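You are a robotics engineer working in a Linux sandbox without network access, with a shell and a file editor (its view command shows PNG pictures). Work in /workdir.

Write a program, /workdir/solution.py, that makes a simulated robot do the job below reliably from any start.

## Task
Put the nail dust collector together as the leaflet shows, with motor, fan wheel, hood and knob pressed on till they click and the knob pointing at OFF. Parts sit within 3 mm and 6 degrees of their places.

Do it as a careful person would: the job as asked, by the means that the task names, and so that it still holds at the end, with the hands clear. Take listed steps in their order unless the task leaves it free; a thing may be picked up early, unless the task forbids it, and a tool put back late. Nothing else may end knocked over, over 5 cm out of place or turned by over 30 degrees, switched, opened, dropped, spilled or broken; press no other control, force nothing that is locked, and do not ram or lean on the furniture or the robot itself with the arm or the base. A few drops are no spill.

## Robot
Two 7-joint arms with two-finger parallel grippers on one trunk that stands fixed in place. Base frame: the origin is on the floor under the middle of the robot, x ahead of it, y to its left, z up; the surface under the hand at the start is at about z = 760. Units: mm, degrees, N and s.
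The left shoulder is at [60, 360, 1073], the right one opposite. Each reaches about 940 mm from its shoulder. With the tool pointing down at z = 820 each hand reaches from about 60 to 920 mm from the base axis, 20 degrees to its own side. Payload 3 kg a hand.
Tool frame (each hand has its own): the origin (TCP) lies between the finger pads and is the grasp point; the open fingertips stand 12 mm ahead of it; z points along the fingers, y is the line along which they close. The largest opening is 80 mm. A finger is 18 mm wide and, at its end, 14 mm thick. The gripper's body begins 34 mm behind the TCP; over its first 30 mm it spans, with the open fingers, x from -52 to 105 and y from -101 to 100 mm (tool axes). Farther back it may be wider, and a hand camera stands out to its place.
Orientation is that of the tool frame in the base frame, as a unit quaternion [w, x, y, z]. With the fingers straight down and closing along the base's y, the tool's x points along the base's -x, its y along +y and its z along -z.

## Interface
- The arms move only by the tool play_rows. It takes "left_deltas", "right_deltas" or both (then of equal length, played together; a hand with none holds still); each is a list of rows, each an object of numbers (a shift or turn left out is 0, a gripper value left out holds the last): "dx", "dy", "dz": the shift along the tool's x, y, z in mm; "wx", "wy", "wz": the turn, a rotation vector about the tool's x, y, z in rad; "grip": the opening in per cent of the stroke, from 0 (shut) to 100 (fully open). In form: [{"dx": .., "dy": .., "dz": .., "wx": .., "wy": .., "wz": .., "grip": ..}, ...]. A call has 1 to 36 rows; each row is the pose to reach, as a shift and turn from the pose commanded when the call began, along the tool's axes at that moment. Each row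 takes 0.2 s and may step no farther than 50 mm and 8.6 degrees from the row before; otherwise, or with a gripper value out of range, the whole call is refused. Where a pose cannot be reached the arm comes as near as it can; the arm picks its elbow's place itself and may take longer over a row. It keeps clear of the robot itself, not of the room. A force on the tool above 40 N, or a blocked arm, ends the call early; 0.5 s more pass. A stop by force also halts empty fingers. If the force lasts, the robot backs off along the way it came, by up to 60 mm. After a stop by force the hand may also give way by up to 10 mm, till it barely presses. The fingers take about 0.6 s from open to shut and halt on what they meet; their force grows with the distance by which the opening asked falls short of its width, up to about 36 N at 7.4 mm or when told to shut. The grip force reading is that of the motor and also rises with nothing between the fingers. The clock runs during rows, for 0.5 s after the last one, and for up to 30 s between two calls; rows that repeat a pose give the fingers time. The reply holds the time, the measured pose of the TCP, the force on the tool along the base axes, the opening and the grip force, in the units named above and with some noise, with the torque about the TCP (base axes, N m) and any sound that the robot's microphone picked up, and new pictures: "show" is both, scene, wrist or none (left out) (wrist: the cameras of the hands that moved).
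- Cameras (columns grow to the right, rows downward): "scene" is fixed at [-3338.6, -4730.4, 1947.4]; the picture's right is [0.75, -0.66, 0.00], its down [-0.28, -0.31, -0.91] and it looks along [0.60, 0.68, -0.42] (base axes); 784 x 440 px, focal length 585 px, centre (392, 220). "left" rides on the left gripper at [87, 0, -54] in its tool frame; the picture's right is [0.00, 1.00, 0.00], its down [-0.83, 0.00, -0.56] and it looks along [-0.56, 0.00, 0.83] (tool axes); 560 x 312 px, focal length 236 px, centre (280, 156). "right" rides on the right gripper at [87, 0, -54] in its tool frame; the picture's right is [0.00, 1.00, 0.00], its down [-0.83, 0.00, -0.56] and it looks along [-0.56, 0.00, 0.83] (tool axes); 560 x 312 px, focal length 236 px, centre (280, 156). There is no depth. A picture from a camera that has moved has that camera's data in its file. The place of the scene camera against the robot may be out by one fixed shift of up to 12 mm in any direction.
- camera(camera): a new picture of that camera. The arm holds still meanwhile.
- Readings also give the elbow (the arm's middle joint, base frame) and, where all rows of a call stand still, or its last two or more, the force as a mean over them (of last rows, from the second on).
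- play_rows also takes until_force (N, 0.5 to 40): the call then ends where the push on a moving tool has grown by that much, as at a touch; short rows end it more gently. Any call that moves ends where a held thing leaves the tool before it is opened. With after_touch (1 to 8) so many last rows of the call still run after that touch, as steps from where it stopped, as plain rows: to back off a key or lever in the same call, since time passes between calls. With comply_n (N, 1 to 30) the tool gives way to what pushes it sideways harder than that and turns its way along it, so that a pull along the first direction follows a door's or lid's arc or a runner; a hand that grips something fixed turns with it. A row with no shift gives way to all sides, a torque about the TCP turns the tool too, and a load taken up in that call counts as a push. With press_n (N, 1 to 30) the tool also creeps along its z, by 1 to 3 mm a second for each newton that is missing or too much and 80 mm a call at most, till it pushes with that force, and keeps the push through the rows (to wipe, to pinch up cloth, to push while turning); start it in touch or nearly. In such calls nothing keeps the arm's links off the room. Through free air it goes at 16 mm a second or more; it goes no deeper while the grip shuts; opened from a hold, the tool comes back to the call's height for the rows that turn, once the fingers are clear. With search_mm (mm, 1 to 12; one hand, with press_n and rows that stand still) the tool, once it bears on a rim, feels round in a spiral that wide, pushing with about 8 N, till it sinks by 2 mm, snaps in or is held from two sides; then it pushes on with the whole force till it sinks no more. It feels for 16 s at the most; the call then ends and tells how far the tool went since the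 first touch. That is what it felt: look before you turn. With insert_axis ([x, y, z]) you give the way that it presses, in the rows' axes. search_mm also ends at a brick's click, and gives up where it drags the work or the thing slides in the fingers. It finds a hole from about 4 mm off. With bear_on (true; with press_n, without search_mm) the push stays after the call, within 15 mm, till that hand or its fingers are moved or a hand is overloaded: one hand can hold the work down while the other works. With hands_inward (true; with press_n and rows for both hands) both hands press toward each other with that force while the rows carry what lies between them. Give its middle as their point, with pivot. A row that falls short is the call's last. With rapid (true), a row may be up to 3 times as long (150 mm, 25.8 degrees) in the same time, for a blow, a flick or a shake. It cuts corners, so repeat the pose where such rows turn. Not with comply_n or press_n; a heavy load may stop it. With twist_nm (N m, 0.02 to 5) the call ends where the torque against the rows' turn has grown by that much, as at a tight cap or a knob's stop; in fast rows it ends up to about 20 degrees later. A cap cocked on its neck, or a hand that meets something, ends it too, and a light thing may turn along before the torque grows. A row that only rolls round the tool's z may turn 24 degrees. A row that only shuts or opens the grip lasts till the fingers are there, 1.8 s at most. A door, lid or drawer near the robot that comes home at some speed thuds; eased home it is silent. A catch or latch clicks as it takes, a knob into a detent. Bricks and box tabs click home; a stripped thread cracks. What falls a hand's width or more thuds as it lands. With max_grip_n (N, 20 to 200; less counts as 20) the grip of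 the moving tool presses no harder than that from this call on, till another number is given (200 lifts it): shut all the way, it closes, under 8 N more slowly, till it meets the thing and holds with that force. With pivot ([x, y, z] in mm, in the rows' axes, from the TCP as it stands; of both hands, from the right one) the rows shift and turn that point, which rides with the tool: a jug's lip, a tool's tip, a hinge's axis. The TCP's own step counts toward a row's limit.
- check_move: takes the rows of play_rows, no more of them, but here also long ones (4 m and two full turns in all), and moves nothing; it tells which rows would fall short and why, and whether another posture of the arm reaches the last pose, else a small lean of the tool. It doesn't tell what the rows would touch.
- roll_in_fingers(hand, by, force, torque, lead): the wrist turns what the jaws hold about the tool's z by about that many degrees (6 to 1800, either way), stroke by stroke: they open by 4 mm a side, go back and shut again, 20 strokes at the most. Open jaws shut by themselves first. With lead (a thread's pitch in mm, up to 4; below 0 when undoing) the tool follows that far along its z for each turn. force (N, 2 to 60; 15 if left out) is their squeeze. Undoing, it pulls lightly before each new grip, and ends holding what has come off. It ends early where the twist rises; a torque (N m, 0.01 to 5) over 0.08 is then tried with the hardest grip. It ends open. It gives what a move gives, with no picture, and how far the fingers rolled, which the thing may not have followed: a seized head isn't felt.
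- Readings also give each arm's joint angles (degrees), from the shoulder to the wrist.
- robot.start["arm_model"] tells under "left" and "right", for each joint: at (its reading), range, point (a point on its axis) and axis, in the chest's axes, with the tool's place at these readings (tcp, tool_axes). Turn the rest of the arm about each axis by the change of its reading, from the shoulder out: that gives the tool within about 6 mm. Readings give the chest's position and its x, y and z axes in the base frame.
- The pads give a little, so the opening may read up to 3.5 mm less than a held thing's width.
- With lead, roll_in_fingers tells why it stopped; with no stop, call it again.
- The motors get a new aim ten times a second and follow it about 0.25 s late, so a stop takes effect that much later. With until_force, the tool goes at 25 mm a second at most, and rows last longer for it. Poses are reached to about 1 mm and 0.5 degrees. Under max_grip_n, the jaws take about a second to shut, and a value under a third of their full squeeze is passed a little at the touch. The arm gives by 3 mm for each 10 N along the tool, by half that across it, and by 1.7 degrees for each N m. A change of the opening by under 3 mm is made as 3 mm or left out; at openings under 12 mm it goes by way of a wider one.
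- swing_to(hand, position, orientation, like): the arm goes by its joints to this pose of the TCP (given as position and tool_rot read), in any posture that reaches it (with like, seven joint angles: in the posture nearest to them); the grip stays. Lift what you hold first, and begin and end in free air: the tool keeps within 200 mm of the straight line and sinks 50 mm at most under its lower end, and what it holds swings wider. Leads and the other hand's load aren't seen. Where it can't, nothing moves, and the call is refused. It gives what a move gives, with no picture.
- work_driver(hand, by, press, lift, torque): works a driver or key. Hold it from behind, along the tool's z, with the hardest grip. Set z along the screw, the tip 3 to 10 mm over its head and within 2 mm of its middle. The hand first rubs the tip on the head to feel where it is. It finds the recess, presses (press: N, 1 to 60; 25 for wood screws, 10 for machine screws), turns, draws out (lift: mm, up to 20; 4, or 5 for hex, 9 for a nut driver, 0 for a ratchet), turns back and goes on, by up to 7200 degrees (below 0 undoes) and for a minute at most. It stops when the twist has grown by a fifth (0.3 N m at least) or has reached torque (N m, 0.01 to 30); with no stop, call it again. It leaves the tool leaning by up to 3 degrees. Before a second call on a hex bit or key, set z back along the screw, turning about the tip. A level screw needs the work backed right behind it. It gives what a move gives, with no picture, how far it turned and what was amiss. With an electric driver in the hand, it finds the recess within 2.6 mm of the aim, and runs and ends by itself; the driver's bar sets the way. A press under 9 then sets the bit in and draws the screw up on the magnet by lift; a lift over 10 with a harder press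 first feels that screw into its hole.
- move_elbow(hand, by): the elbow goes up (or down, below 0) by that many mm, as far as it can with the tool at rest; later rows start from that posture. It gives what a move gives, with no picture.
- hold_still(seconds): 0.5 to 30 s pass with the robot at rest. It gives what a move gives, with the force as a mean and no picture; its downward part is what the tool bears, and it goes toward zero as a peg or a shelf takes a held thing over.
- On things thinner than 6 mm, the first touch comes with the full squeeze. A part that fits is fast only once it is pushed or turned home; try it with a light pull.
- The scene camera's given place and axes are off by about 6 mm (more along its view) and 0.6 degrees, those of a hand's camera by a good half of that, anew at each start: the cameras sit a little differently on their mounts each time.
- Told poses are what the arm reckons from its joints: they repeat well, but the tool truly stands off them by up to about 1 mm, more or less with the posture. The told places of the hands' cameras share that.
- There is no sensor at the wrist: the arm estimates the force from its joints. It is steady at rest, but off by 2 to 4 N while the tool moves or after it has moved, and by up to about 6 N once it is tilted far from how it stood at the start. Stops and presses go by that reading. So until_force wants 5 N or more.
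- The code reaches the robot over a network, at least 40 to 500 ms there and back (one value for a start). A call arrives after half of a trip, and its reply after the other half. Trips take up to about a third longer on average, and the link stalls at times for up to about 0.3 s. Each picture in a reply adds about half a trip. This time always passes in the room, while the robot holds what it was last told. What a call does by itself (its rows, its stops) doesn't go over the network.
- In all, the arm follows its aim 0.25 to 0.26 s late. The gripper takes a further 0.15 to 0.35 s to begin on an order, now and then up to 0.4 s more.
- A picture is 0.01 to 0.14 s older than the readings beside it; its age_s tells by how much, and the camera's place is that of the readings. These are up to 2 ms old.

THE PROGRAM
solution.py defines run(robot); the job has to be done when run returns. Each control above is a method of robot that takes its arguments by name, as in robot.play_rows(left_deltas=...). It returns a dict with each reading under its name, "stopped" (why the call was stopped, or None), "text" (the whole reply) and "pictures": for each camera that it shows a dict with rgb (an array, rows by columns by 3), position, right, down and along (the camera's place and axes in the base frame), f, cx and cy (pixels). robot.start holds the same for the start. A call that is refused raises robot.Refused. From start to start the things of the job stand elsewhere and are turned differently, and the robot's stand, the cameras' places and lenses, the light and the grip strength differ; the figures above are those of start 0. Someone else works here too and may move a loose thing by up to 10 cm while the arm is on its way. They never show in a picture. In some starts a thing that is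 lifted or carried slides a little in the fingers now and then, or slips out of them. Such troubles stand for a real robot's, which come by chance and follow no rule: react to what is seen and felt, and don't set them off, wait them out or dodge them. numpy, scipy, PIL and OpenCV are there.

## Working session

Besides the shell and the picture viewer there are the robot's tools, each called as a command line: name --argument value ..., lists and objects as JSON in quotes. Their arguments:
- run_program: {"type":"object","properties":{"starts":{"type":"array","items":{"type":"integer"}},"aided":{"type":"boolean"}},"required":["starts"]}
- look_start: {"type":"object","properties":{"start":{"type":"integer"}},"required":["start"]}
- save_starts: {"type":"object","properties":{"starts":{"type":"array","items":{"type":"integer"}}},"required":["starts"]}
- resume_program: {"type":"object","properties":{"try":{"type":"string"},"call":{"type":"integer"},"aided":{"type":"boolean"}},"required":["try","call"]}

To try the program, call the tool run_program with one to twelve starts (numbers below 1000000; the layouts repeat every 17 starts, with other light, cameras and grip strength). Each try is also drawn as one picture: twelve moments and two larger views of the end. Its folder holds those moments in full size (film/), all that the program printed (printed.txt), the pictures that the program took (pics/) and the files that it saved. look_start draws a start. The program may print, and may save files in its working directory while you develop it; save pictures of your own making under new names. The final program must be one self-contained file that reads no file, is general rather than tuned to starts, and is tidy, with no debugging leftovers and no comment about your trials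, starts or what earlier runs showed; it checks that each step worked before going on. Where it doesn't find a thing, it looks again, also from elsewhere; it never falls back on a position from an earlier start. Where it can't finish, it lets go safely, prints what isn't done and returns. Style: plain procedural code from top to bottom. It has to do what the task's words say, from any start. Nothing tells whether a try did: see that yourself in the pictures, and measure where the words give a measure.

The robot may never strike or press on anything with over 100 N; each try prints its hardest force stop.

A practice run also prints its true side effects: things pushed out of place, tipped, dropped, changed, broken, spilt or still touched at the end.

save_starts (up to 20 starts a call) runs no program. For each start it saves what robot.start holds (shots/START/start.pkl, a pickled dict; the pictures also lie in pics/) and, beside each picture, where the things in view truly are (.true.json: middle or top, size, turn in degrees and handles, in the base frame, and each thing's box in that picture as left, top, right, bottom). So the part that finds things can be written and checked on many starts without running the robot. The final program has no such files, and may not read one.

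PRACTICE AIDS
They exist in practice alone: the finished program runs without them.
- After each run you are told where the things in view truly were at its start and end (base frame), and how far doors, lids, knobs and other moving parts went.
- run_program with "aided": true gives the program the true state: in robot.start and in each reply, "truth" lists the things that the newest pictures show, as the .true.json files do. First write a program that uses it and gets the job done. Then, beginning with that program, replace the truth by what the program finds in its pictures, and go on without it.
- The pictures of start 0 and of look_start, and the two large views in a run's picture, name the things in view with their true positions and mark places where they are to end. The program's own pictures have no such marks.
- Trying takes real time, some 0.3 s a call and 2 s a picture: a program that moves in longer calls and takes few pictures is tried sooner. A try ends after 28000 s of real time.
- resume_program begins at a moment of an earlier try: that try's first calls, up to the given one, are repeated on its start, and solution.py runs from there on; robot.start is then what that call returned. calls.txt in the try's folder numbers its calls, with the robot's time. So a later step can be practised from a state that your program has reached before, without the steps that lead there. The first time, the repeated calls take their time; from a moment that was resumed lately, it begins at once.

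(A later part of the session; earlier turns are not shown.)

```bash
cd /workdir; ls; wc -l src/*.py; cat src/a_base.py src/b_motion.py
```

```text
__pycache__
dev
out
pics
runs
shots
solution.py
src
src_v1
src_v2
start0
  118 src/a_base.py
  143 src/b_motion.py
  207 src/c_camera.py
  292 src/d_fit.py
   90 src/e_parts.py
  240 src/f_find.py
  146 src/g_plan.py
  259 src/h_task.py
 1495 total
"""Assembles the nail dust collector: motor, fan wheel, guard, two filters, hood, knob.

Lengths are in mm, angles in degrees, forces in N. A pose is a 4x4 matrix in the base frame.
"""
import itertools

import cv2
import numpy as np
from scipy.optimize import least_squares
from scipy.spatial.transform import Rotation

HANDS = ("left", "right")
SIDE = {"left": 1, "right": -1}
UP = np.array([0.0, 0.0, 1.0])
FINGERS_DOWN = np.diag([-1.0, 1.0, -1.0, 1.0])
ROW_KEYS = ("dx", "dy", "dz", "wx", "wy", "wz")

# The arms and hands.
UPPER_ARM = 327.0
FOREARM = 393.0
WRIST_BEHIND_TCP = 207.0
WRIST_ASIDE = 88.0
MIN_STRETCH = 235.0
MAX_STRETCH = 706.0
MAX_ROLL = 166.0
STROKE = 80.0
TIP = 12.0
FINGER_BLOCKS = ([(9, 0, 12), (9, 14, 12), (9, 0, -7), (9, 14, -7)],
                 [(9, 6, -7), (9, 14, -7), (11, 10, -25), (11, 26, -25), (11, 10, -36), (11, 27, -36)])
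PAD_CORNER = np.array([8.7, 9.45, 9.5])
HAND_BODY = np.array([*itertools.product((-20, 0, 20), range(-100, 101, 20), (-34,)),
                      *itertools.product((-30, 30), range(-90, 91, 30), (-46,)),
                      *itertools.product((-22, 0, 22), (-101, 101), (-55, -75, -95)),
                      *itertools.product((-52,), (-18, 18), (-47, -87)),
                      *itertools.product((73, 110), (-21, 21), (-50, -95))], float)

# Heights of the TCP over the desk: above the parts, and above everything on the desk.
TRAVEL_HEIGHT = 140.0
OVERVIEW_HEIGHT = 330.0
NOMINAL_DESK = 760.0

# The flattest view that is used (distance over height), and the views for calibrating a camera:
# height, roll, lean, and how far the hand stays short of the place.
MAX_SLANT = 2.2
CALIBRATION_VIEWS = ((250, 0, 0, 60), (190, 0, 22, 150), (200, 0, -15, 40), (190, 70, 0, 40), (190, -70, 0, 40), (170, -150, 0, 0))

# What the program knows at the moment; filled in by run().
state = {}


# ---------------------------------------------------------------- poses

def shift(x=0.0, y=0.0, z=0.0):
    pose = np.eye(4)
    pose[:3, 3] = x, y, z
    return pose


def turn(x=0.0, y=0.0, z=0.0):
    pose = np.eye(4)
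    pose[:3, :3] = cv2.Rodrigues(np.radians([x, y, z]))[0]
    return pose


def inverse(pose):
    return np.linalg.inv(pose)


def apply(pose, points):
    return np.asarray(points, float) @ pose[:3, :3].T + pose[:3, 3]


def apply_each(poses, points):
    return points @ poses[:, :3, :3].transpose(0, 2, 1) + poses[:, None, :3, 3]


def unit(vectors):
    return vectors / np.maximum(np.linalg.norm(vectors, axis=-1, keepdims=True), 1e-9)


def wrap(angle):
    return (angle + 180.0) % 360.0 - 180.0


def ramp(values, start, end):
    return np.clip((values - start) / (end - start), 0, 1)


def bearing(vector):
    return np.degrees(np.arctan2(vector[..., 1], vector[..., 0]))


def rotation_vector(pose):
    return Rotation.from_matrix(pose[:3, :3]).as_rotvec(degrees=True)


def lean_of(pose):
    """How an upright thing leans, as a rotation vector in x and y."""
    axis = pose[:3, 2]
    return unit(np.array([-axis[1], axis[0]])) * np.degrees(np.arctan2(np.hypot(*axis[:2]), axis[2]))


def tilt_of(pose):
    return np.degrees(np.arccos(np.clip(pose[..., 2, 2], -1, 1)))


def yaw_of(pose):
    return np.degrees(np.arctan2(pose[..., 1, 0] - pose[..., 0, 1], pose[..., 0, 0] + pose[..., 1, 1]))


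def distance(one, other):
    return np.linalg.norm(one[:3, 3] - other[:3, 3])


def angle_between(one, other):
    return np.linalg.norm(rotation_vector(inverse(one) @ other))


# ---------------------------------------------------------------- moving the arms

def play(hand, rows, **options):
    reply = state["robot"].play_rows(**{hand + "_deltas": rows}, **options)
    state["readings"].update(reply)
    state["clicked"] |= any(sound in str(reply.get("heard")) for sound in ("snap", "click"))
    return reply


def reading(hand, name):
    return np.array(state["readings"][hand + "_" + name], float)


def tool_pose(hand):
    pose = shift(*reading(hand, "position"))
    pose[:3, :3] = Rotation.from_quat(np.roll(reading(hand, "tool_rot"), -1)).as_matrix()
    return pose


def azimuth(hand, position):
    return bearing(position - state["shoulder"][hand])


def wrist_place(hand, tool):
    """Where a tool pose puts the wrist: behind the TCP and off the tool's axis toward the shoulder."""
    axis = tool[..., :3, 2]
    behind = tool[..., :3, 3] - WRIST_BEHIND_TCP * axis
    return behind + WRIST_ASIDE * unit(np.cross(axis, np.cross(state["shoulder"][hand] - behind, axis)))


def stretch(hand, tool):
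    return np.linalg.norm(wrist_place(hand, tool) - state["shoulder"][hand], axis=-1)


def wrist_bend(hand, tool):
    """The angle between the tool and the forearm, with the elbow up."""
    line, reach = unit(wrist_place(hand, tool) - state["shoulder"][hand]), stretch(hand, tool)[..., None]
    fold = np.arccos(np.clip((FOREARM ** 2 + reach ** 2 - UPPER_ARM ** 2) / (2 * FOREARM * reach), -1, 1))
    forearm = line * np.cos(fold) + unit(np.cross(line, np.cross(line, UP))) * np.sin(fold)
    return np.degrees(np.arccos(np.clip((forearm * tool[..., :3, 2]).sum(-1), -1, 1)))


def middle_yaw(hand, tool):
    """The tool's yaw at which the last joint stands in the middle of its range."""
    return azimuth(hand, tool[..., :3, 3]) - 45.0 * SIDE[hand]


def wrist_roll(hand, tool):
    return wrap(yaw_of(tool @ FINGERS_DOWN) - middle_yaw(hand, tool))


def path_coordinates(hand, tool):
    """Position, lean and yaw, with the yaw unwound so that paths keep within the last joint's range."""
    return np.r_[tool[:3, 3], lean_of(tool @ FINGERS_DOWN), middle_yaw(hand, tool) + wrist_roll(hand, tool)]


def row_to(start, goal):
    step = inverse(start) @ goal
    return dict(zip(ROW_KEYS, map(float, np.r_[step[:3, 3], np.radians(rotation_vector(step))])))


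def move(hand, *goals, step=30.0, **options):
    """Takes the tool through the poses on straight lines; tells whether it got there unhindered."""
    corners = [path_coordinates(hand, pose) for pose in (tool_pose(hand), *goals)]
    path = []
    for here, there in zip(corners, corners[1:]):
        way = there - here
        count = int(max(np.linalg.norm(way[:3]) / step, np.linalg.norm(way[3:]) / 7.0)) + 1
        path += [here + way * min(index + 1, count) / count for index in range(count + 1)]
    for first in range(0, len(path), 36):
        start = tool_pose(hand)
        rows = [row_to(start, shift(*at[:3]) @ turn(*at[3:5]) @ turn(z=at[5]) @ FINGERS_DOWN)
                for at in path[first:first + 36]]
        if play(hand, rows, **options)["stopped"]:
            return False
    return distance(tool_pose(hand), goals[-1]) < 5 and angle_between(tool_pose(hand), goals[-1]) < 3


def touch_up(hand, goal):
    """Takes out what a long move left of error."""
    if distance(tool_pose(hand), goal) > 0.4 or angle_between(tool_pose(hand), goal) > 0.4:
        move(hand, goal)


def nudge(hand, way):
    """Shifts the commanded pose by a vector in the base frame, whatever the tool bears on."""
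    start = tool_pose(hand)
    return play(hand, [row_to(start, shift(*way * share) @ start) for share in (1 / 3, 2 / 3, 1, 1)])


def set_opening(hand, opening):
    if abs(opening - reading(hand, "width")) > 1:
        play(hand, [{"grip": 100.0 * min(opening, STROKE) / STROKE}] * 3)


def at_height(tool, height):
    return shift(z=state["desk"] + height - tool[2, 3]) @ tool


def in_free_air(hand, tool):
    """The nearest pose at that height which is within easy reach and lets the hand turn clear of the leaflet."""
    leaflet, roll = state["poses"].get("leaflet"), wrist_roll(hand, tool)
    for _ in range(200):
        if leaflet is not None and apply(inverse(leaflet), tool[:3, 3])[0] < 165:
            way = leaflet[:3, 0]
        elif not MIN_STRETCH + 10 < stretch(hand, tool) < MAX_STRETCH - 3:
            way = turn(z=azimuth(hand, tool[:3, 3]))[:3, 0] * np.sign(MAX_STRETCH - 3 - stretch(hand, tool))
        else:
            break
        tool = shift(*3 * way) @ tool
    return tool @ turn(z=wrap(wrist_roll(hand, tool) - roll))


def rise(hand, height=TRAVEL_HEIGHT):
    tool = tool_pose(hand)
    return tool[2, 3] > state["desk"] + height - 5 or move(hand, in_free_air(hand, at_height(tool, height)))


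def travel(hand, goal, height=TRAVEL_HEIGHT):
    """Takes the tool up, across and down to a pose."""
    if distance(tool_pose(hand), goal) < 12 and angle_between(tool_pose(hand), goal) < 12:
        return move(hand, goal)
    above = in_free_air(hand, at_height(goal, max(height, goal[2, 3] - state["desk"])))
    return rise(hand, height) and move(hand, above, goal)


def keep_elbow_up(hand):
    """Brings back an elbow that has wandered sideways over many moves."""
    if abs(reading(hand, "joint angles")[2]) > 35:
        state["readings"].update(state["robot"].move_elbow(hand=hand, by=200))


def park(hand):
    travel(hand, shift(*state["shoulder"][hand] + [320, 110 * SIDE[hand], 50]) @ FINGERS_DOWN)


def work_with(hand):
    """Gets the other arm out of this one's way."""
    if state["working"] != hand:
        park(state["working"])
        state["working"] = hand
```

```bash
cd /workdir; cat src/c_camera.py src/d_fit.py src/e_parts.py
```

```text
# ---------------------------------------------------------------- cameras

def make_picture(hand, raw):
    told = shift(*raw["position"])
    told[:3, :3] = Rotation.from_matrix(np.c_[raw["right"], raw["down"], raw["along"]]).as_matrix()
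    picture = {"hand": hand, "rgb": np.asarray(raw["rgb"], np.float32), "told": told, "told_f": raw["f"],
               "centre": np.array([raw["cx"], raw["cy"]]) - 0.5,
               "tool": tool_pose(hand), "opening": float(reading(hand, "width"))}
    return prepare(picture)


def mounted(picture, mount):
    """The picture with its camera corrected by a shift, a turn and a change of focal length in per cent."""
    return dict(picture, camera=picture["told"] @ shift(*mount[:3]) @ turn(*mount[3:6]),
                f=picture["told_f"] * (1 + mount[6] / 100))


def colour_gains(picture):
    """Gains that make the speckled desk a neutral mid grey; the camera's last ones where too little of it shows."""
    blurred = cv2.blur(picture["rgb"], (9, 9))
    greyish = (blurred.min(2) > 70) & (blurred.max(2) < 1.4 * blurred.min(2))
    desk = cv2.erode(picture["speckle"] & greyish, np.ones((15, 15))) > 0
    if desk.sum() > 2000:
        state["balance"][picture["hand"]] = 170 / np.median(blurred[desk], 0)
    return state["balance"].get(picture["hand"], np.float32(1.0))


def prepare(picture):
    """Applies the camera's calibration and colour balance and marks the pixels that the fingers leave free."""
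    picture = mounted(picture, state["mount"].get(picture["hand"], np.zeros(7)))
    picture["speckle"] = speckle(cv2.GaussianBlur(picture["rgb"].mean(2), (0, 0), 0.8), 4e-4)
    picture["smooth"] = cv2.GaussianBlur(picture["rgb"] * colour_gains(picture), (0, 0), 0.7)
    picture["maps"] = {}
    picture["free"], picture["usable"] = np.ones((2, *picture["rgb"].shape[:2]), np.uint8)
    for side, corners in itertools.product((1, -1), FINGER_BLOCKS):
        block = (np.array(corners) + [0, picture["opening"] / 2, 0]) * [1, side, 1]
        cover(picture, picture["free"], apply(picture["tool"], np.r_[block, block * [-1, 1, 1]]),
              3 if picture["hand"] in state["mount"] else 14)
    return picture


def without_held(picture):
    """Masks the part that is in the fingers."""
    held = state["held"]
    for shape in SHAPES[kind_of(held["name"])] if held else ():
        cover(picture, picture["free"], apply(picture["tool"] @ held["pose"], shape["rings"].reshape(-1, 3)), 3)
    return picture


def with_housing(picture):
    """The picture with the housing's pose, and with the rim of its well masked so that no part is fitted to that."""
    housing, usable = state["poses"]["housing"], picture["usable"].copy()
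    cv2.polylines(usable, [np.round(project(picture, apply(housing, RIM))).astype(np.int32)], True, 0, 3)
    return picture | {"housing": housing, "usable": usable}


def take_picture(hand):
    return make_picture(hand, state["robot"].camera(camera=hand)["pictures"][hand])


def project(picture, points):
    local = (points - picture["camera"][:3, 3]) @ picture["camera"][:3, :3]
    return picture["centre"] + picture["f"] * local[..., :2] / np.maximum(local[..., 2:], 5.0)


def onto_plane(picture, pixels, z):
    eye = picture["camera"][:3, 3]
    rays = np.c_[(pixels - picture["centre"]) / picture["f"], np.ones(len(pixels))] @ picture["camera"][:3, :3].T
    return eye + rays * (z - eye[2]) / rays[:, 2:]


def sample(image, pixels, method=cv2.INTER_LINEAR):
    grid = pixels.astype(np.float32).reshape(len(pixels), -1, 2)
    return cv2.remap(image, grid, None, method).reshape(pixels.shape[:-1] + image.shape[2:])


def cover(picture, mask, points, margin):
    """Clears the mask where the convex body with these corners shows."""
    hull = cv2.convexHull(np.round(project(picture, points)).astype(np.int32))
    cv2.fillConvexPoly(mask, hull, 0)
    cv2.polylines(mask, [hull], True, 0, 2 * margin)


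def in_sight(picture, points, pixels):
    """Which points are hidden neither by the fingers nor by the housing, where the picture tells its pose."""
    seen = sample(picture["free"], pixels, cv2.INTER_NEAREST) > 0
    if "housing" not in picture:
        return seen
    eye, points = (apply(inverse(picture["housing"]), each) for each in (picture["camera"][:3, 3], points))
    through = points + (eye - points) * (WELL[2] - points[..., 2:]) / (eye[2] - points[..., 2:])
    in_well = (footprint_distance(through, WELL[:2], 0) < 0) & (footprint_distance(points, WELL[:2], 0) < 4)
    beside = footprint_distance(through[..., :2] - BODY["at"], BODY["half"], BODY["radius"]) > 0
    return seen & (in_well | beside | (points[..., 2] > BODY["high"] - 2))


def level_grid(centre, radius, z, cell):
    steps = np.arange(-radius, radius + cell / 2, cell)
    return np.stack(np.broadcast_arrays(centre[0] + steps[None], centre[1] + steps[:, None], z), -1)


def from_above(picture, image, grid, slant=MAX_SLANT):
    """The image laid onto a level grid, and where on the grid it is seen steeply enough."""
    pixels = project(picture, grid)
    rays = picture["camera"][:3, 3] - grid
    seen = sample(picture["free"], pixels, cv2.INTER_NEAREST) > 0
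    return sample(image, pixels), seen & (np.linalg.norm(rays, axis=-1) < slant * rays[..., 2])


def speckle(grey, least):
    """Where an image shows the desk's speckled top."""
    grain = cv2.cornerMinEigenVal(grey / (cv2.blur(grey, (15, 15)) + 30), 7)
    return cv2.morphologyEx((grain > least).astype(np.uint8), cv2.MORPH_CLOSE, np.ones((3, 3)))


def patch_offset(one, other, row, column, half, reach):
    """How far a patch of one map lies shifted in the other, or None without a clear match."""
    wide = half + reach
    score = cv2.matchTemplate(other[row - wide:row + wide + 1, column - wide:column + wide + 1],
                              one[row - half:row + half + 1, column - half:column + half + 1], cv2.TM_CCOEFF_NORMED)
    _, best, _, (u, v) = cv2.minMaxLoc(score)
    if best < 0.7 or min(u, v) == 0 or max(u, v) == 2 * reach:
        return None
    near = score[v - 1:v + 2, u - 1:u + 2]
    slope = np.array([near[1, 2] - near[1, 0], near[2, 1] - near[0, 1]]) / 2
    mixed = (near[2, 2] + near[0, 0] - near[2, 0] - near[0, 2]) / 4
    bend = np.array([[near[1, 2] + near[1, 0] - 2 * best, mixed], [mixed, near[2, 1] + near[0, 1] - 2 * best]])
    if np.linalg.eigvalsh(bend).max() > -0.04:
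        return None
    return np.array([u, v]) - reach - np.linalg.solve(bend, slope)


def speckle_matches(pictures, centre, desk, reach):
    """Pixels at which pairs of pictures show the same spots of the desk."""
    half = 11
    grid = level_grid(centre, 330, desk, 1.0)
    maps, usable = [], []
    for picture in pictures:
        grey, seen = from_above(picture, picture["rgb"].mean(2), grid, 1.9)
        maps.append(cv2.GaussianBlur(grey, (0, 0), 1.0))
        usable.append(cv2.erode(speckle(maps[-1], 6e-5) & seen, np.ones((2 * half + 1,) * 2)))
    matches = []
    for one, other in itertools.combinations(range(len(pictures)), 2):
        spots = np.argwhere((usable[one] & usable[other])[48:-48:14, 48:-48:14]) * 14 + 48
        pairs = []
        for row, column in spots[::len(spots) // 90 + 1]:
            offset = patch_offset(maps[one], maps[other], row, column, half, reach)
            if offset is not None:
                pairs.append([grid[row, column], grid[row, column] + np.r_[offset, 0]])
        if len(pairs) > 5:
            pairs = np.array(pairs)
            matches.append((one, other, project(pictures[one], pairs[:, 0]), project(pictures[other], pairs[:, 1])))
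    return matches


def peak_position(steps, profile):
    index = 1 + np.argmax(profile[1:-1])
    before, top, after = profile[index - 1:index + 2]
    return steps[index] + (steps[1] - steps[0]) * np.clip((after - before) / (4 * top - 2 * before - 2 * after + 1e-9), -1, 1)


def pad_corners(picture):
    """The outer, lower corner of each finger pad's face."""
    corner = PAD_CORNER + [0, picture["opening"] / 2, 0]
    return np.array([corner, corner * [1, -1, 1]])


def pad_pixels(pictures):
    """Where those two corners show in this camera."""
    picture = pictures[0]
    grey = cv2.GaussianBlur(np.median([each["rgb"].mean(2) for each in pictures], 0), (0, 0), 1.0)
    steps, along = np.arange(-4.5, 4.6, 0.15), np.arange(2.5, 7.0, 0.25)
    corners = pad_corners(picture)
    for corner in corners:
        outward = np.array([0, np.sign(corner[1]), 0])
        for across, edge in ((outward, -2 * UP), (UP, -outward), (outward, -1.5 * UP)):
            patch = corner + steps[:, None, None] * across + along[None, :, None] * edge
            profile = sample(grey, project(picture, apply(picture["tool"], patch)), cv2.INTER_CUBIC).mean(1)
            corner += across * peak_position(steps[2:-2], profile[4:] - profile[:-4])
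    return project(picture, apply(picture["tool"], corners))


def mount_misfit(values, pictures, matches, pads):
    """Values: the mount's seven corrections, the desk's height, and a small error of each arm pose."""
    errors = values[8:].reshape(-1, 6)
    views = [mounted(picture, values[:7] + np.r_[error, 0]) for picture, error in zip(pictures, errors)]
    misses = np.concatenate([project(views[other], onto_plane(views[one], here, values[7])) - there
                             for one, other, here, there in matches])
    misses /= 0.25 * (1 + (misses ** 2).sum(1, keepdims=True) / 0.04) ** 0.3
    expected = np.mean([project(mounted(each, values), apply(each["tool"], pad_corners(each))) for each in pictures], 0)
    pad_misses = [] if pads is None else (expected - pads).ravel() / 0.3
    return np.r_[misses.ravel(), pad_misses, values[:7] / [3, 3, 3, 0.4, 0.4, 0.4, 0.1],
                 (errors / [0.15, 0.15, 0.15, 0.03, 0.03, 0.03]).ravel()]


def solve_mount(pictures, centre):
    """The camera's true seat on the hand and the desk's height, or None if the desk was seen too little."""
    values = np.r_[np.zeros(7), state["desk"], np.zeros(6 * len(pictures))]
    pads = None
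    for reach in (20, 4):
        matches = speckle_matches([mounted(picture, values) for picture in pictures], centre, values[7], reach)
        if len(matches) < 6:
            return None
        values = least_squares(mount_misfit, values, args=(pictures, matches, pads), max_nfev=20, x_scale="jac").x
        pads = pad_pixels([mounted(picture, values) for picture in pictures])
    return values[:7], values[7]


# ---------------------------------------------------------------- fitting shapes to pictures

def outline(block):
    """Points and outward normals round a block's footprint, a rectangle with rounded corners."""
    (half_x, half_y), radius = block["half"], block["radius"]
    hubs = np.array([(1, 1), (-1, 1), (-1, -1), (1, -1)]) * [half_x - radius, half_y - radius]
    centres, angles = [], []
    for index in range(4):
        here, there = hubs[index], hubs[(index + 1) % 4]
        round_count, straight_count = int(3 + radius / 2), int(np.linalg.norm(there - here) / 4)
        centres += [here] * round_count + [here + (there - here) * (k + 0.5) / straight_count for k in range(straight_count)]
        angles += [index + (k + 0.5) / round_count for k in range(round_count)] + [index + 1] * straight_count
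    angles = np.array(angles) * np.pi / 2
    normals = np.c_[np.cos(angles), np.sin(angles), 0 * angles]
    return np.c_[np.array(centres) + block["at"], 0 * angles] + radius * normals, normals


def block(colour, half, radius, low, high, at=(0, 0), bevel=0.0, kind="solid"):
    """An upright block of a part. Of a "hole" or a "top" only the upper rim counts; a "screen" only hides what is behind it."""
    made = {"colour": colour, "half": np.array(half, float), "radius": radius, "low": low, "high": high,
            "at": np.array(at, float), "kind": kind}
    points, normals = outline(made)
    levels = [(0, low), (0, high - bevel), (bevel, high)] if bevel else [(0, low), (0, high)]
    walls = [normals, unit(normals + UP)] if bevel else [normals]
    made["rings"] = np.array([points - inset * normals + z * UP for inset, z in levels])
    made["faces"] = np.array([0 * normals - UP, *walls, 0 * normals + UP])
    return made


def disc(colour, radius, low, high, **more):
    return block(colour, (radius, radius), radius, low, high, **more)


def silhouette(shape, eye):
    """Points, tangents and outward directions of a block's edges as seen from a place in its part's frame."""
    rings, faces = shape["rings"], shape["faces"]
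    tangents = np.cross(UP, faces[1])
    if shape["kind"] in ("hole", "top"):
        return rings[-1], tangents, faces[1] * (1 if shape["kind"] == "top" else -1)
    found = []
    for ring, below, above in zip(rings, faces, faces[1:]):
        rim = ((eye - ring) * below).sum(1) * ((eye - ring) * above).sum(1) < 0
        found.append((ring[rim], tangents[rim], (below + above)[rim]))
    facing = (unit(eye - rings[0]) * faces[1]).sum(1)
    rises = np.arange(1.5, rings[1, 0, 2] - rings[0, 0, 2] - 1, 3.0)[:, None] * UP
    for index in np.flatnonzero(facing * np.roll(facing, 1) < 0):
        index -= abs(facing[index - 1]) < abs(facing[index])
        found.append((rings[0, index] + rises, 0 * rises + UP, 0 * rises + faces[1, index]))
    return [np.concatenate(column) for column in zip(*found)]


def expected_edges(picture, blocks, pose):
    """For each block, the edge points that show and their outward normals in the picture. Earlier blocks hide later ones."""
    eye = apply(inverse(pose), picture["camera"][:3, 3])
    picture = dict(picture, free=picture["free"].copy())
    edges = []
    for shape in blocks:
        if shape["kind"] != "screen":
            points, tangents, outward = silhouette(shape, eye)
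            pixels, ahead, outside = (project(picture, apply(pose, points + 0.2 * way)) for way in (0, tangents, outward))
            normals = unit((ahead - pixels)[:, ::-1] * [1, -1])
            normals *= np.sign(((outside - pixels) * normals).sum(1, keepdims=True))
            shown = in_sight(picture, apply(pose, points), pixels)
            if shown.any():
                edges.append((shape["colour"], points[shown], pixels[shown], normals[shown]))
        if shape["kind"] != "hole":
            cover(picture, picture["free"], apply(pose, shape["rings"].reshape(-1, 3)), 1)
    return edges


def edge_offsets(picture, colour, pixels, normals, reach):
    """How far along each normal the thing's colour really ends; NaN where no edge shows."""
    steps = np.arange(-reach - 2.5, reach + 2.6, 0.5)
    lines = (pixels[:, None, None] + steps[:, None, None] * normals[:, None, None]
             + np.array([-1.0, 0.0, 1.0])[:, None] * (normals[:, ::-1] * [1, -1])[:, None, None])
    rgb = sample(picture["smooth"], lines).mean(2)
    contrast = np.linalg.norm(rgb[:, 6:-2] - rgb[:, 2:-6], axis=2)
    before, middle, after = contrast[:, :-2], contrast[:, 1:-1], contrast[:, 2:]
    leaving = 0.2
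    if colour != "any":
        member = sample(colour_map(picture, colour), lines).mean(2)
< truncated lines 289-352 >
...ap(picture, "paper"), colour_map(picture, "black")),
            "steel": lambda: grey * ramp(light, 4.4, 4.7),
            "white": lambda: grey * ramp(light, 4.8, 5.15),
            "plain": lambda: ramp(cv2.medianBlur(np.hypot(*np.gradient(light)), 3), 0.03, 0.012),
            "cream": lambda: ramp(red - blue, 0.05, 0.13) * ramp(red - green, 0.2, 0.12) * ramp(light, 4.4, 4.7),
            "speckled": lambda: picture["speckle"] * cv2.blur(grey * ramp(light, 4.3, 4.7), (5, 5)),
            "ground": lambda: np.maximum(colour_map(picture, "board"), colour_map(picture, "speckled")),
            "bare board": lambda: colour_map(picture, "board") * ramp(blue - red, 0.2, 0.3),
            "plain steel": lambda: colour_map(picture, "steel") * colour_map(picture, "plain"),
            "plain white": lambda: colour_map(picture, "white") * colour_map(picture, "plain"),
        }
        picture["maps"][colour] = recipes[colour]().astype(np.float32)
    return picture["maps"][colour]


def footprint_distance(points, half, radius):
    """Signed distance in the plane from a rounded rectangle."""
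    beyond = np.abs(points[..., :2]) - half + radius
    return np.linalg.norm(np.maximum(beyond, 0), axis=-1) + np.minimum(beyond.max(-1), 0) - radius


def patch(colour, share, z, half, radius=0.0, at=(0, 0), band=99.0):
    """A level area, or a band along its border, that has a colour: the share runs from a poor match to a full one."""
    return {"colour": colour, "share": share, "z": z, "half": half, "radius": radius, "at": at, "band": band}


def patch_mask(area, points):
    inside = -footprint_distance(points[..., :2] - area["at"], area["half"], area["radius"])
    return (inside >= 0) & (inside <= area["band"])


def stands_free(pose):
    """Tells whether a part stands upright at the desk's level, and not in the housing."""
    housing = state["poses"].get("housing")
    return pose[2, 2] > 0.95 and pose[2, 3] < state["desk"] + 20 and (housing is None or distance(pose, housing) > 75)


def colour_match(kind, picture, pose):
    """How well the picture's colours fit a thing at that pose, from 0 to 1."""
    if kind in PAINT and not stands_free(pose):
        shown, coloured = painted_area(kind, picture, pose[None])
        return ramp((coloured[0] + 80) / (shown[0] + 80), 0.15, 0.5)
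    match = 1.0
    for area in LOOKS[kind]:
        points = level_grid(area["at"], max(area["half"]), area["z"], 1.5)
        pixels = project(picture, apply(pose, points[patch_mask(area, points)]))
        seen = sample(picture["free"], pixels, cv2.INTER_NEAREST) > 0
        share = sample(colour_map(picture, area["colour"]), pixels)[seen].sum() / max(seen.sum(), 1)
        match *= ramp(share, *area["share"]) if seen.mean() > 0.2 else 0.5
    return match


def skin(shape):
    """Points on a block and their normals, scaled by area. A "hole" has only walls, a "top" only ends, a "frame" open ends."""
    rim, walls, height = shape["rings"][0], shape["faces"][1], shape["high"] - shape["low"]
    widths = np.linalg.norm(np.roll(rim, 1, 0) - np.roll(rim, -1, 0), axis=1, keepdims=True) / 2
    pieces = []
    if shape["kind"] != "top":
        pieces += [(rim[k::2] + (0.25 + k / 2) * height * UP, (walls * widths)[k::2] * height) for k in (0, 1)]
    if shape["kind"] == "frame":
        pieces += [((rim - 1.5 * walls)[::2] + height * UP, 12 * widths[::2] * UP)]
    elif shape["kind"] != "hole":
        steps = np.linspace(-8 / 9, 8 / 9, 9)
        spots = np.array([*itertools.product(steps, steps, (0,))]) * [*shape["half"], 0]
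        spots = spots[footprint_distance(spots, shape["half"], shape["radius"]) < 0] + [*shape["at"], 0]
        area = np.prod(shape["half"] * 2 / 9)
        pieces += [(spots + shape[end] * UP, 0 * spots + sign * area * UP) for end, sign in (("low", -1), ("high", 1))]
    return [np.concatenate(column) for column in zip(*pieces)]


def painted_area(kind, picture, poses):
    """For each pose of a part: how much of its coloured skin would show, and how much of that has the colour."""
    shown = coloured = 0
    for shape in PAINT[kind]:
        points, normals = (apply_each(poses, each) for each in skin(shape))
        pixels = project(picture, points)
        facing = (unit(picture["camera"][:3, 3] - points) * (normals - poses[:, None, :3, 3])).sum(2)
        area = np.maximum(facing, 0) * in_sight(picture, points, pixels)
        shown += area.sum(1)
        coloured += (area * sample(colour_map(picture, shape["colour"]), pixels)).sum(1)
    return shown, coloured


def likely_poses(kind, picture, centre, radius, count):
    """Level poses near a place at which the picture has a thing's pattern of colours, the best first."""
    size = max(max(np.abs(area["at"]) + area["half"]) for area in LOOKS[kind])
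    cell = 2.0 if size < 40 else 4.0
    z = state["desk"] + RESTING_HEIGHT[kind]
    local = level_grid((0, 0), cell * int(1.3 * size / cell), 0.0, cell)
    layers = []
    for area in LOOKS[kind]:
        member, seen = from_above(picture, colour_map(picture, area["colour"]), level_grid(centre, radius, z + area["z"], cell))
        layers.append(np.where(seen, member, np.float32(np.mean(area["share"]))))
    yaws = np.zeros(1) if kind in ("motor", "wheel", "knob") else np.arange(0, SYMMETRY[kind], 7.5)
    scores = np.ones((len(yaws),) + layers[0].shape, np.float32)
    for (index, yaw), (area, layer) in itertools.product(enumerate(yaws), list(zip(LOOKS[kind], layers))):
        kernel = patch_mask(area, apply(turn(z=-yaw), local)).astype(np.float32)
        share = cv2.filter2D(layer, -1, kernel / kernel.sum(), borderType=cv2.BORDER_CONSTANT)
        scores[index] *= np.tanh(np.maximum((share - area["share"][0]) / (area["share"][1] - area["share"][0]), 0))
    grid, poses = level_grid(centre, radius, z, cell), []
    while len(poses) < count and scores.max() > 0.03:
        index, row, column = np.unravel_index(scores.argmax(), scores.shape)
        poses.append(shift(*grid[row, column]) @ turn(z=yaws[index]))
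        near = np.linalg.norm(grid - grid[row, column], axis=-1) < 25
        scores[(np.abs(wrap(yaws - yaws[index])) < 40)[:, None, None] & near] = 0
    return poses


def turned_to_mark(pictures, knob):
    """The knob's pose, turned so that its -y runs along the white mark."""
    yaws = np.arange(-184.0, 185.0, 2.0)
    lines = np.array([apply(knob @ turn(z=yaw), [(x, -y, 16) for x in (-1, 0, 1) for y in range(3, 11)]) for yaw in yaws])
    light = sum(sample(colour_map(picture, "lighter"), project(picture, lines)).mean(1) for picture in pictures)
    return knob @ turn(z=peak_position(yaws, light))


def share_in_view(kind, picture, pose):
    points = apply(pose, SHAPES[kind][-1]["rings"][-1])
    rays = picture["camera"][:3, 3] - points
    steep = np.linalg.norm(rays, axis=1) < MAX_SLANT * rays[:, 2]
    return np.mean(steep * sample(picture["free"], project(picture, points), cv2.INTER_NEAREST))


def match(kind, pictures, guess, slack, axes=None):
    """Fits a thing to those pictures that show it; gives a score from 0 to 1 and the pose."""
    pictures = [picture for picture in pictures if share_in_view(kind, picture, guess) > 0.15]
    if not pictures:
        return 0.0, guess
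    if kind == "knob":
        marked = turned_to_mark(pictures, fit_pose(SHAPES[kind][1:], pictures, guess, slack, axes)[0])
        guess = guess @ turn(z=yaw_of(inverse(guess) @ marked))
    pose, edges = fit_pose(state["shapes"][kind], pictures, guess, slack, axes)
    weights = np.array([share_in_view(kind, picture, pose) ** 2 for picture in pictures])
    colours = [colour_match(kind, picture, pose) for picture in pictures]
    return weights @ (edges * colours) / (weights.sum() + 0.02), pose


def search(kind, pictures, centre, radius):
    """Poses at which the pictures show a thing of that kind, each with its score, the best first."""
    seen = [match(kind, [picture], guess, RESTING_SLACK[kind])
            for picture in pictures for guess in likely_poses(kind, picture, centre, radius, 4)]
    distinct = []
    for score, pose in sorted(seen, key=lambda each: -each[0]):
        if score > 0.15 and not any(distance(pose, other) < 12 and angle_between(pose, other) < 15 for other in distinct):
            distinct.append(pose)
    return sorted((match(kind, pictures, pose, RESTING_SLACK[kind]) for pose in distinct[:8]), key=lambda each: -each[0])


# ---------------------------------------------------------------- the parts

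# A part's origin is the middle of its underside. The housing's lies under the motor's seat, with x toward
# the controls and y from OFF toward MAX.
WELL = np.array([59.0, 49.0, 70.0])
RIM = [(61, 51, 70), (-61, 51, 70), (-61, -51, 70), (61, -51, 70)]
BODY = block("lighter", (100, 70), 14, 0, 66, at=(22, 0), bevel=2)
SEATS = {"motor": (0, 0, 7.6), "wheel": (0, 0, 30), "guard": (0, 0, 53.6), "filter 1": (-34, 0, 56.6),
         "filter 2": (34, 0, 56.6), "hood": (0, 0, 66), "knob": (96, -16, 66)}
SHAPES = {
    "housing": [disc("any", 10, 66, 76, at=(96, -16), kind="screen"),
                block("any", (64, 54), 2, 66, 70, kind="screen"),
                disc("darker", 2.4, 66, 66.2, at=(96, -37), kind="top"),
                disc("darker", 2.6, 66, 66.2, at=(96, 44), kind="top"),
                BODY],
    "motor": [disc("any", 3, 22.5, 34, bevel=0.6), disc("any", 18, 20.3, 22.2, bevel=1.3),
              disc("not brass", 18, 15.6, 20.3), disc("brass", 18, 8.5, 15.6), disc("any", 18, 0, 8.5, kind="screen")],
    "wheel": [disc("any", 11, 3, 21, bevel=0.7), disc("orange", 43, 0, 2.8)],
    "guard": [block("any", (7, 45.5), 1.5, 3, 15, bevel=1), block("darker", (60.4, 50.4), 3, 0, 3)],
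    "filter": [block("lighter", (22.8, 46.8), 0.5, 0, 22, kind="hole"), block("bluer", (25.9, 49.9), 2, 0, 22)],
    "hood": [block("any", (54, 14), 11, 19, 35.4, at=(0, -40), bevel=3.8), block("pink", (68, 58), 3.5, 0, 19)],
    "knob": [block("lighter", (1.8, 5.8), 0.2, 16, 16.4, at=(0, -6.2), kind="top"), disc("darker", 13.9, 0, 16, bevel=1)],
    "leaflet": [*(block("any", (210, 8), 1, z, z + 30, at=(-210, 0.525 * z - 88), kind="screen") for z in range(0, 270, 30)),
                block("cream", (210, 96), 1, 0, 1, at=(-210, 0), kind="top")],
}
# The pattern of colours that a thing shows from above as it stands on the desk.
LOOKS = {
    "housing": [patch("plain white", (0.35, 0.7), 66, (24, 64), at=(93, 0)),
                patch("plain white", (0.15, 0.6), 66, (97, 67), 12, at=(22, 0), band=10),
                patch("plain white", (0.9, 0.45), 66, (112, 82), 22, at=(22, 0), band=8),
                patch("red", (-0.7, 0.3), 66, (5, 5), at=(96, -37))],
    "motor": [patch("steel", (0.6, 0.9), 22, (16, 16), 16, band=10), patch("plain", (0.0, 0.45), 22, (14, 14), 14, band=6),
              patch("plain", (1.0, 0.55), 26, (4, 4), 4), patch("plain steel", (0.6, 0.25), 22, (25, 25), 25, band=7),
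              patch("ground", (0.1, 0.5), 12, (42, 42), 42, band=12)],
    "wheel": [patch("orange", (0.5, 0.95), 5, (41, 41), 41), patch("orange", (0.6, 0.1), 5, (56, 56), 56, band=8)],
    "guard": [patch("black", (0.55, 0.88), 3, (59, 49)), patch("black", (0.4, 0.9), 3, (59, 49), band=6),
              patch("ground", (0.25, 0.7), 3, (76, 66), band=12)],
    "filter": [patch("paper", (0.4, 0.8), 21, (20, 44)), patch("blue", (0.0, 0.4), 22, (27, 51), band=4)],
    "hood": [patch("pink", (0.4, 0.85), 19, (66, 38), at=(0, 18)), patch("pink", (0.7, 0.15), 35, (48, 10), at=(0, -40)),
             patch("pink", (0.8, 0.35), 15, (83, 73), band=10)],
    "knob": [patch("black", (0.4, 0.72), 16, (13, 13), 13), patch("steel", (0.0, 0.1), 16, (11, 11), 11),
             patch("ground", (0.3, 0.75), 9, (28, 28), 28, band=8)],
    "leaflet": [patch("cream", (0.4, 0.85), 1, (22, 90), at=(-24, 0)), patch("ground", (0.3, 0.8), 1, (12, 95), at=(14, 0)),
                patch("ground", (0.1, 0.7), 1, (40, 8), at=(-40, -106))],
}
# The coloured surfaces by which a part is known however it lies.
PAINT = {
    "motor": [disc("amber", 18, 8.5, 15.6, kind="hole")],
    "wheel": [disc("orange", 42, 0, 10)],
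    "guard": [block("black", (60, 50), 3, 0, 4, kind="top")],
    "filter": [block("deep blue", (26, 50), 2, 0, 22, kind="frame"), block("shaded paper", (22, 46), 1, 1, 21, kind="top")],
    "hood": [block("pink", (68, 58), 3.5, 0, 19, kind="hole"), block("pink", (68, 41), 1, 19, 19, at=(0, 17), kind="top")],
    "knob": [disc("black", 14, 0, 16)],
}
# The turn after which a thing is the same again, the height over the desk at which it is looked for,
# and how far off a first sighting may be (x, y, z, and turns about them).
SYMMETRY = {"housing": 360, "motor": 0, "wheel": 0, "guard": 180, "filter": 180, "hood": 360, "knob": 360, "leaflet": 360}
BOARD = 6.0
RESTING_HEIGHT = dict.fromkeys(SHAPES, BOARD) | {"housing": 0.0, "leaflet": 0.0, "guard": 10.0}
RESTING_SLACK = dict.fromkeys(SHAPES, (8, 8, 3, 3, 3, 10)) | {
    "housing": (10, 10, 0.5, 0.001, 0.001, 10), "leaflet": (10, 10, 0.1, 0.001, 0.001, 10), "guard": (12, 12, 3, 6, 6, 10)}

# Where the fingertips go on a part; how the hand may be turned, set off, raised and tipped sideways there;
# the fingers' opening when they approach it, hold it and let it go; and how far over its seat they do that.
ALL_ROUND = range(0, 360, 30)
SIDEWAYS = range(-25, 26, 5)
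PLAIN_GRIP = {"spins": ALL_ROUND, "leans": range(-30, 31, 6), "offsets": (0,), "raises": (0,), "tips": (0,), "gap": 0}
GRIPS = {
    "motor": PLAIN_GRIP | {"at": (0, 0, 23), "open": 20, "width": 6, "release": 14},
    "wheel": PLAIN_GRIP | {"at": (0, 0, 15.8), "open": 34, "width": 22, "release": 28},
    "guard": PLAIN_GRIP | {"at": (0, 0, 4), "spins": (90, 270), "offsets": range(-30, 31, 15), "tips": SIDEWAYS,
                           "open": 24, "width": 14, "release": 22},
    "filter": PLAIN_GRIP | {"at": (0, 0, 7.5), "spins": (90, 270), "offsets": range(-30, 31, 15), "tips": SIDEWAYS,
                            "raises": (0, 7.5), "open": 62, "width": 52, "release": 54.6, "gap": 7.5},
    "hood": PLAIN_GRIP | {"at": (0, -40, 20.5), "spins": (0, 180), "offsets": range(-24, 25, 12), "tips": SIDEWAYS,
                          "open": 40, "width": 28, "release": 38},
    "knob": PLAIN_GRIP | {"at": (0, 0, 2.5), "spins": (-40, -20, 0, 20, 40, 140, 160, 180, 200, 220), "raises": (0, 5),
                          "open": 40, "width": 28, "release": 34},
}
REGRIP_COST = 10.0
# The diameter and thickness of the parts that can topple and roll.
ROLLERS = {"motor": (36, 22.2), "knob": (28, 16)}
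# Heights in the housing at which a part is lined up, and at which it first meets its seat's rim.
LINE_UP_HEIGHT = 92.0
ENTRY_HEIGHT = {"motor": 14, "wheel": 42, "guard": 70, "filter 1": 70, "filter 2": 70, "hood": 79, "knob": 76}
# The height at which shut fingertips press on the parts that click.
PRESS_HEIGHT = {"motor": 34, "wheel": 21, "hood": 19, "knob": 16.4}
PRESS_FORCE = 35.0
```

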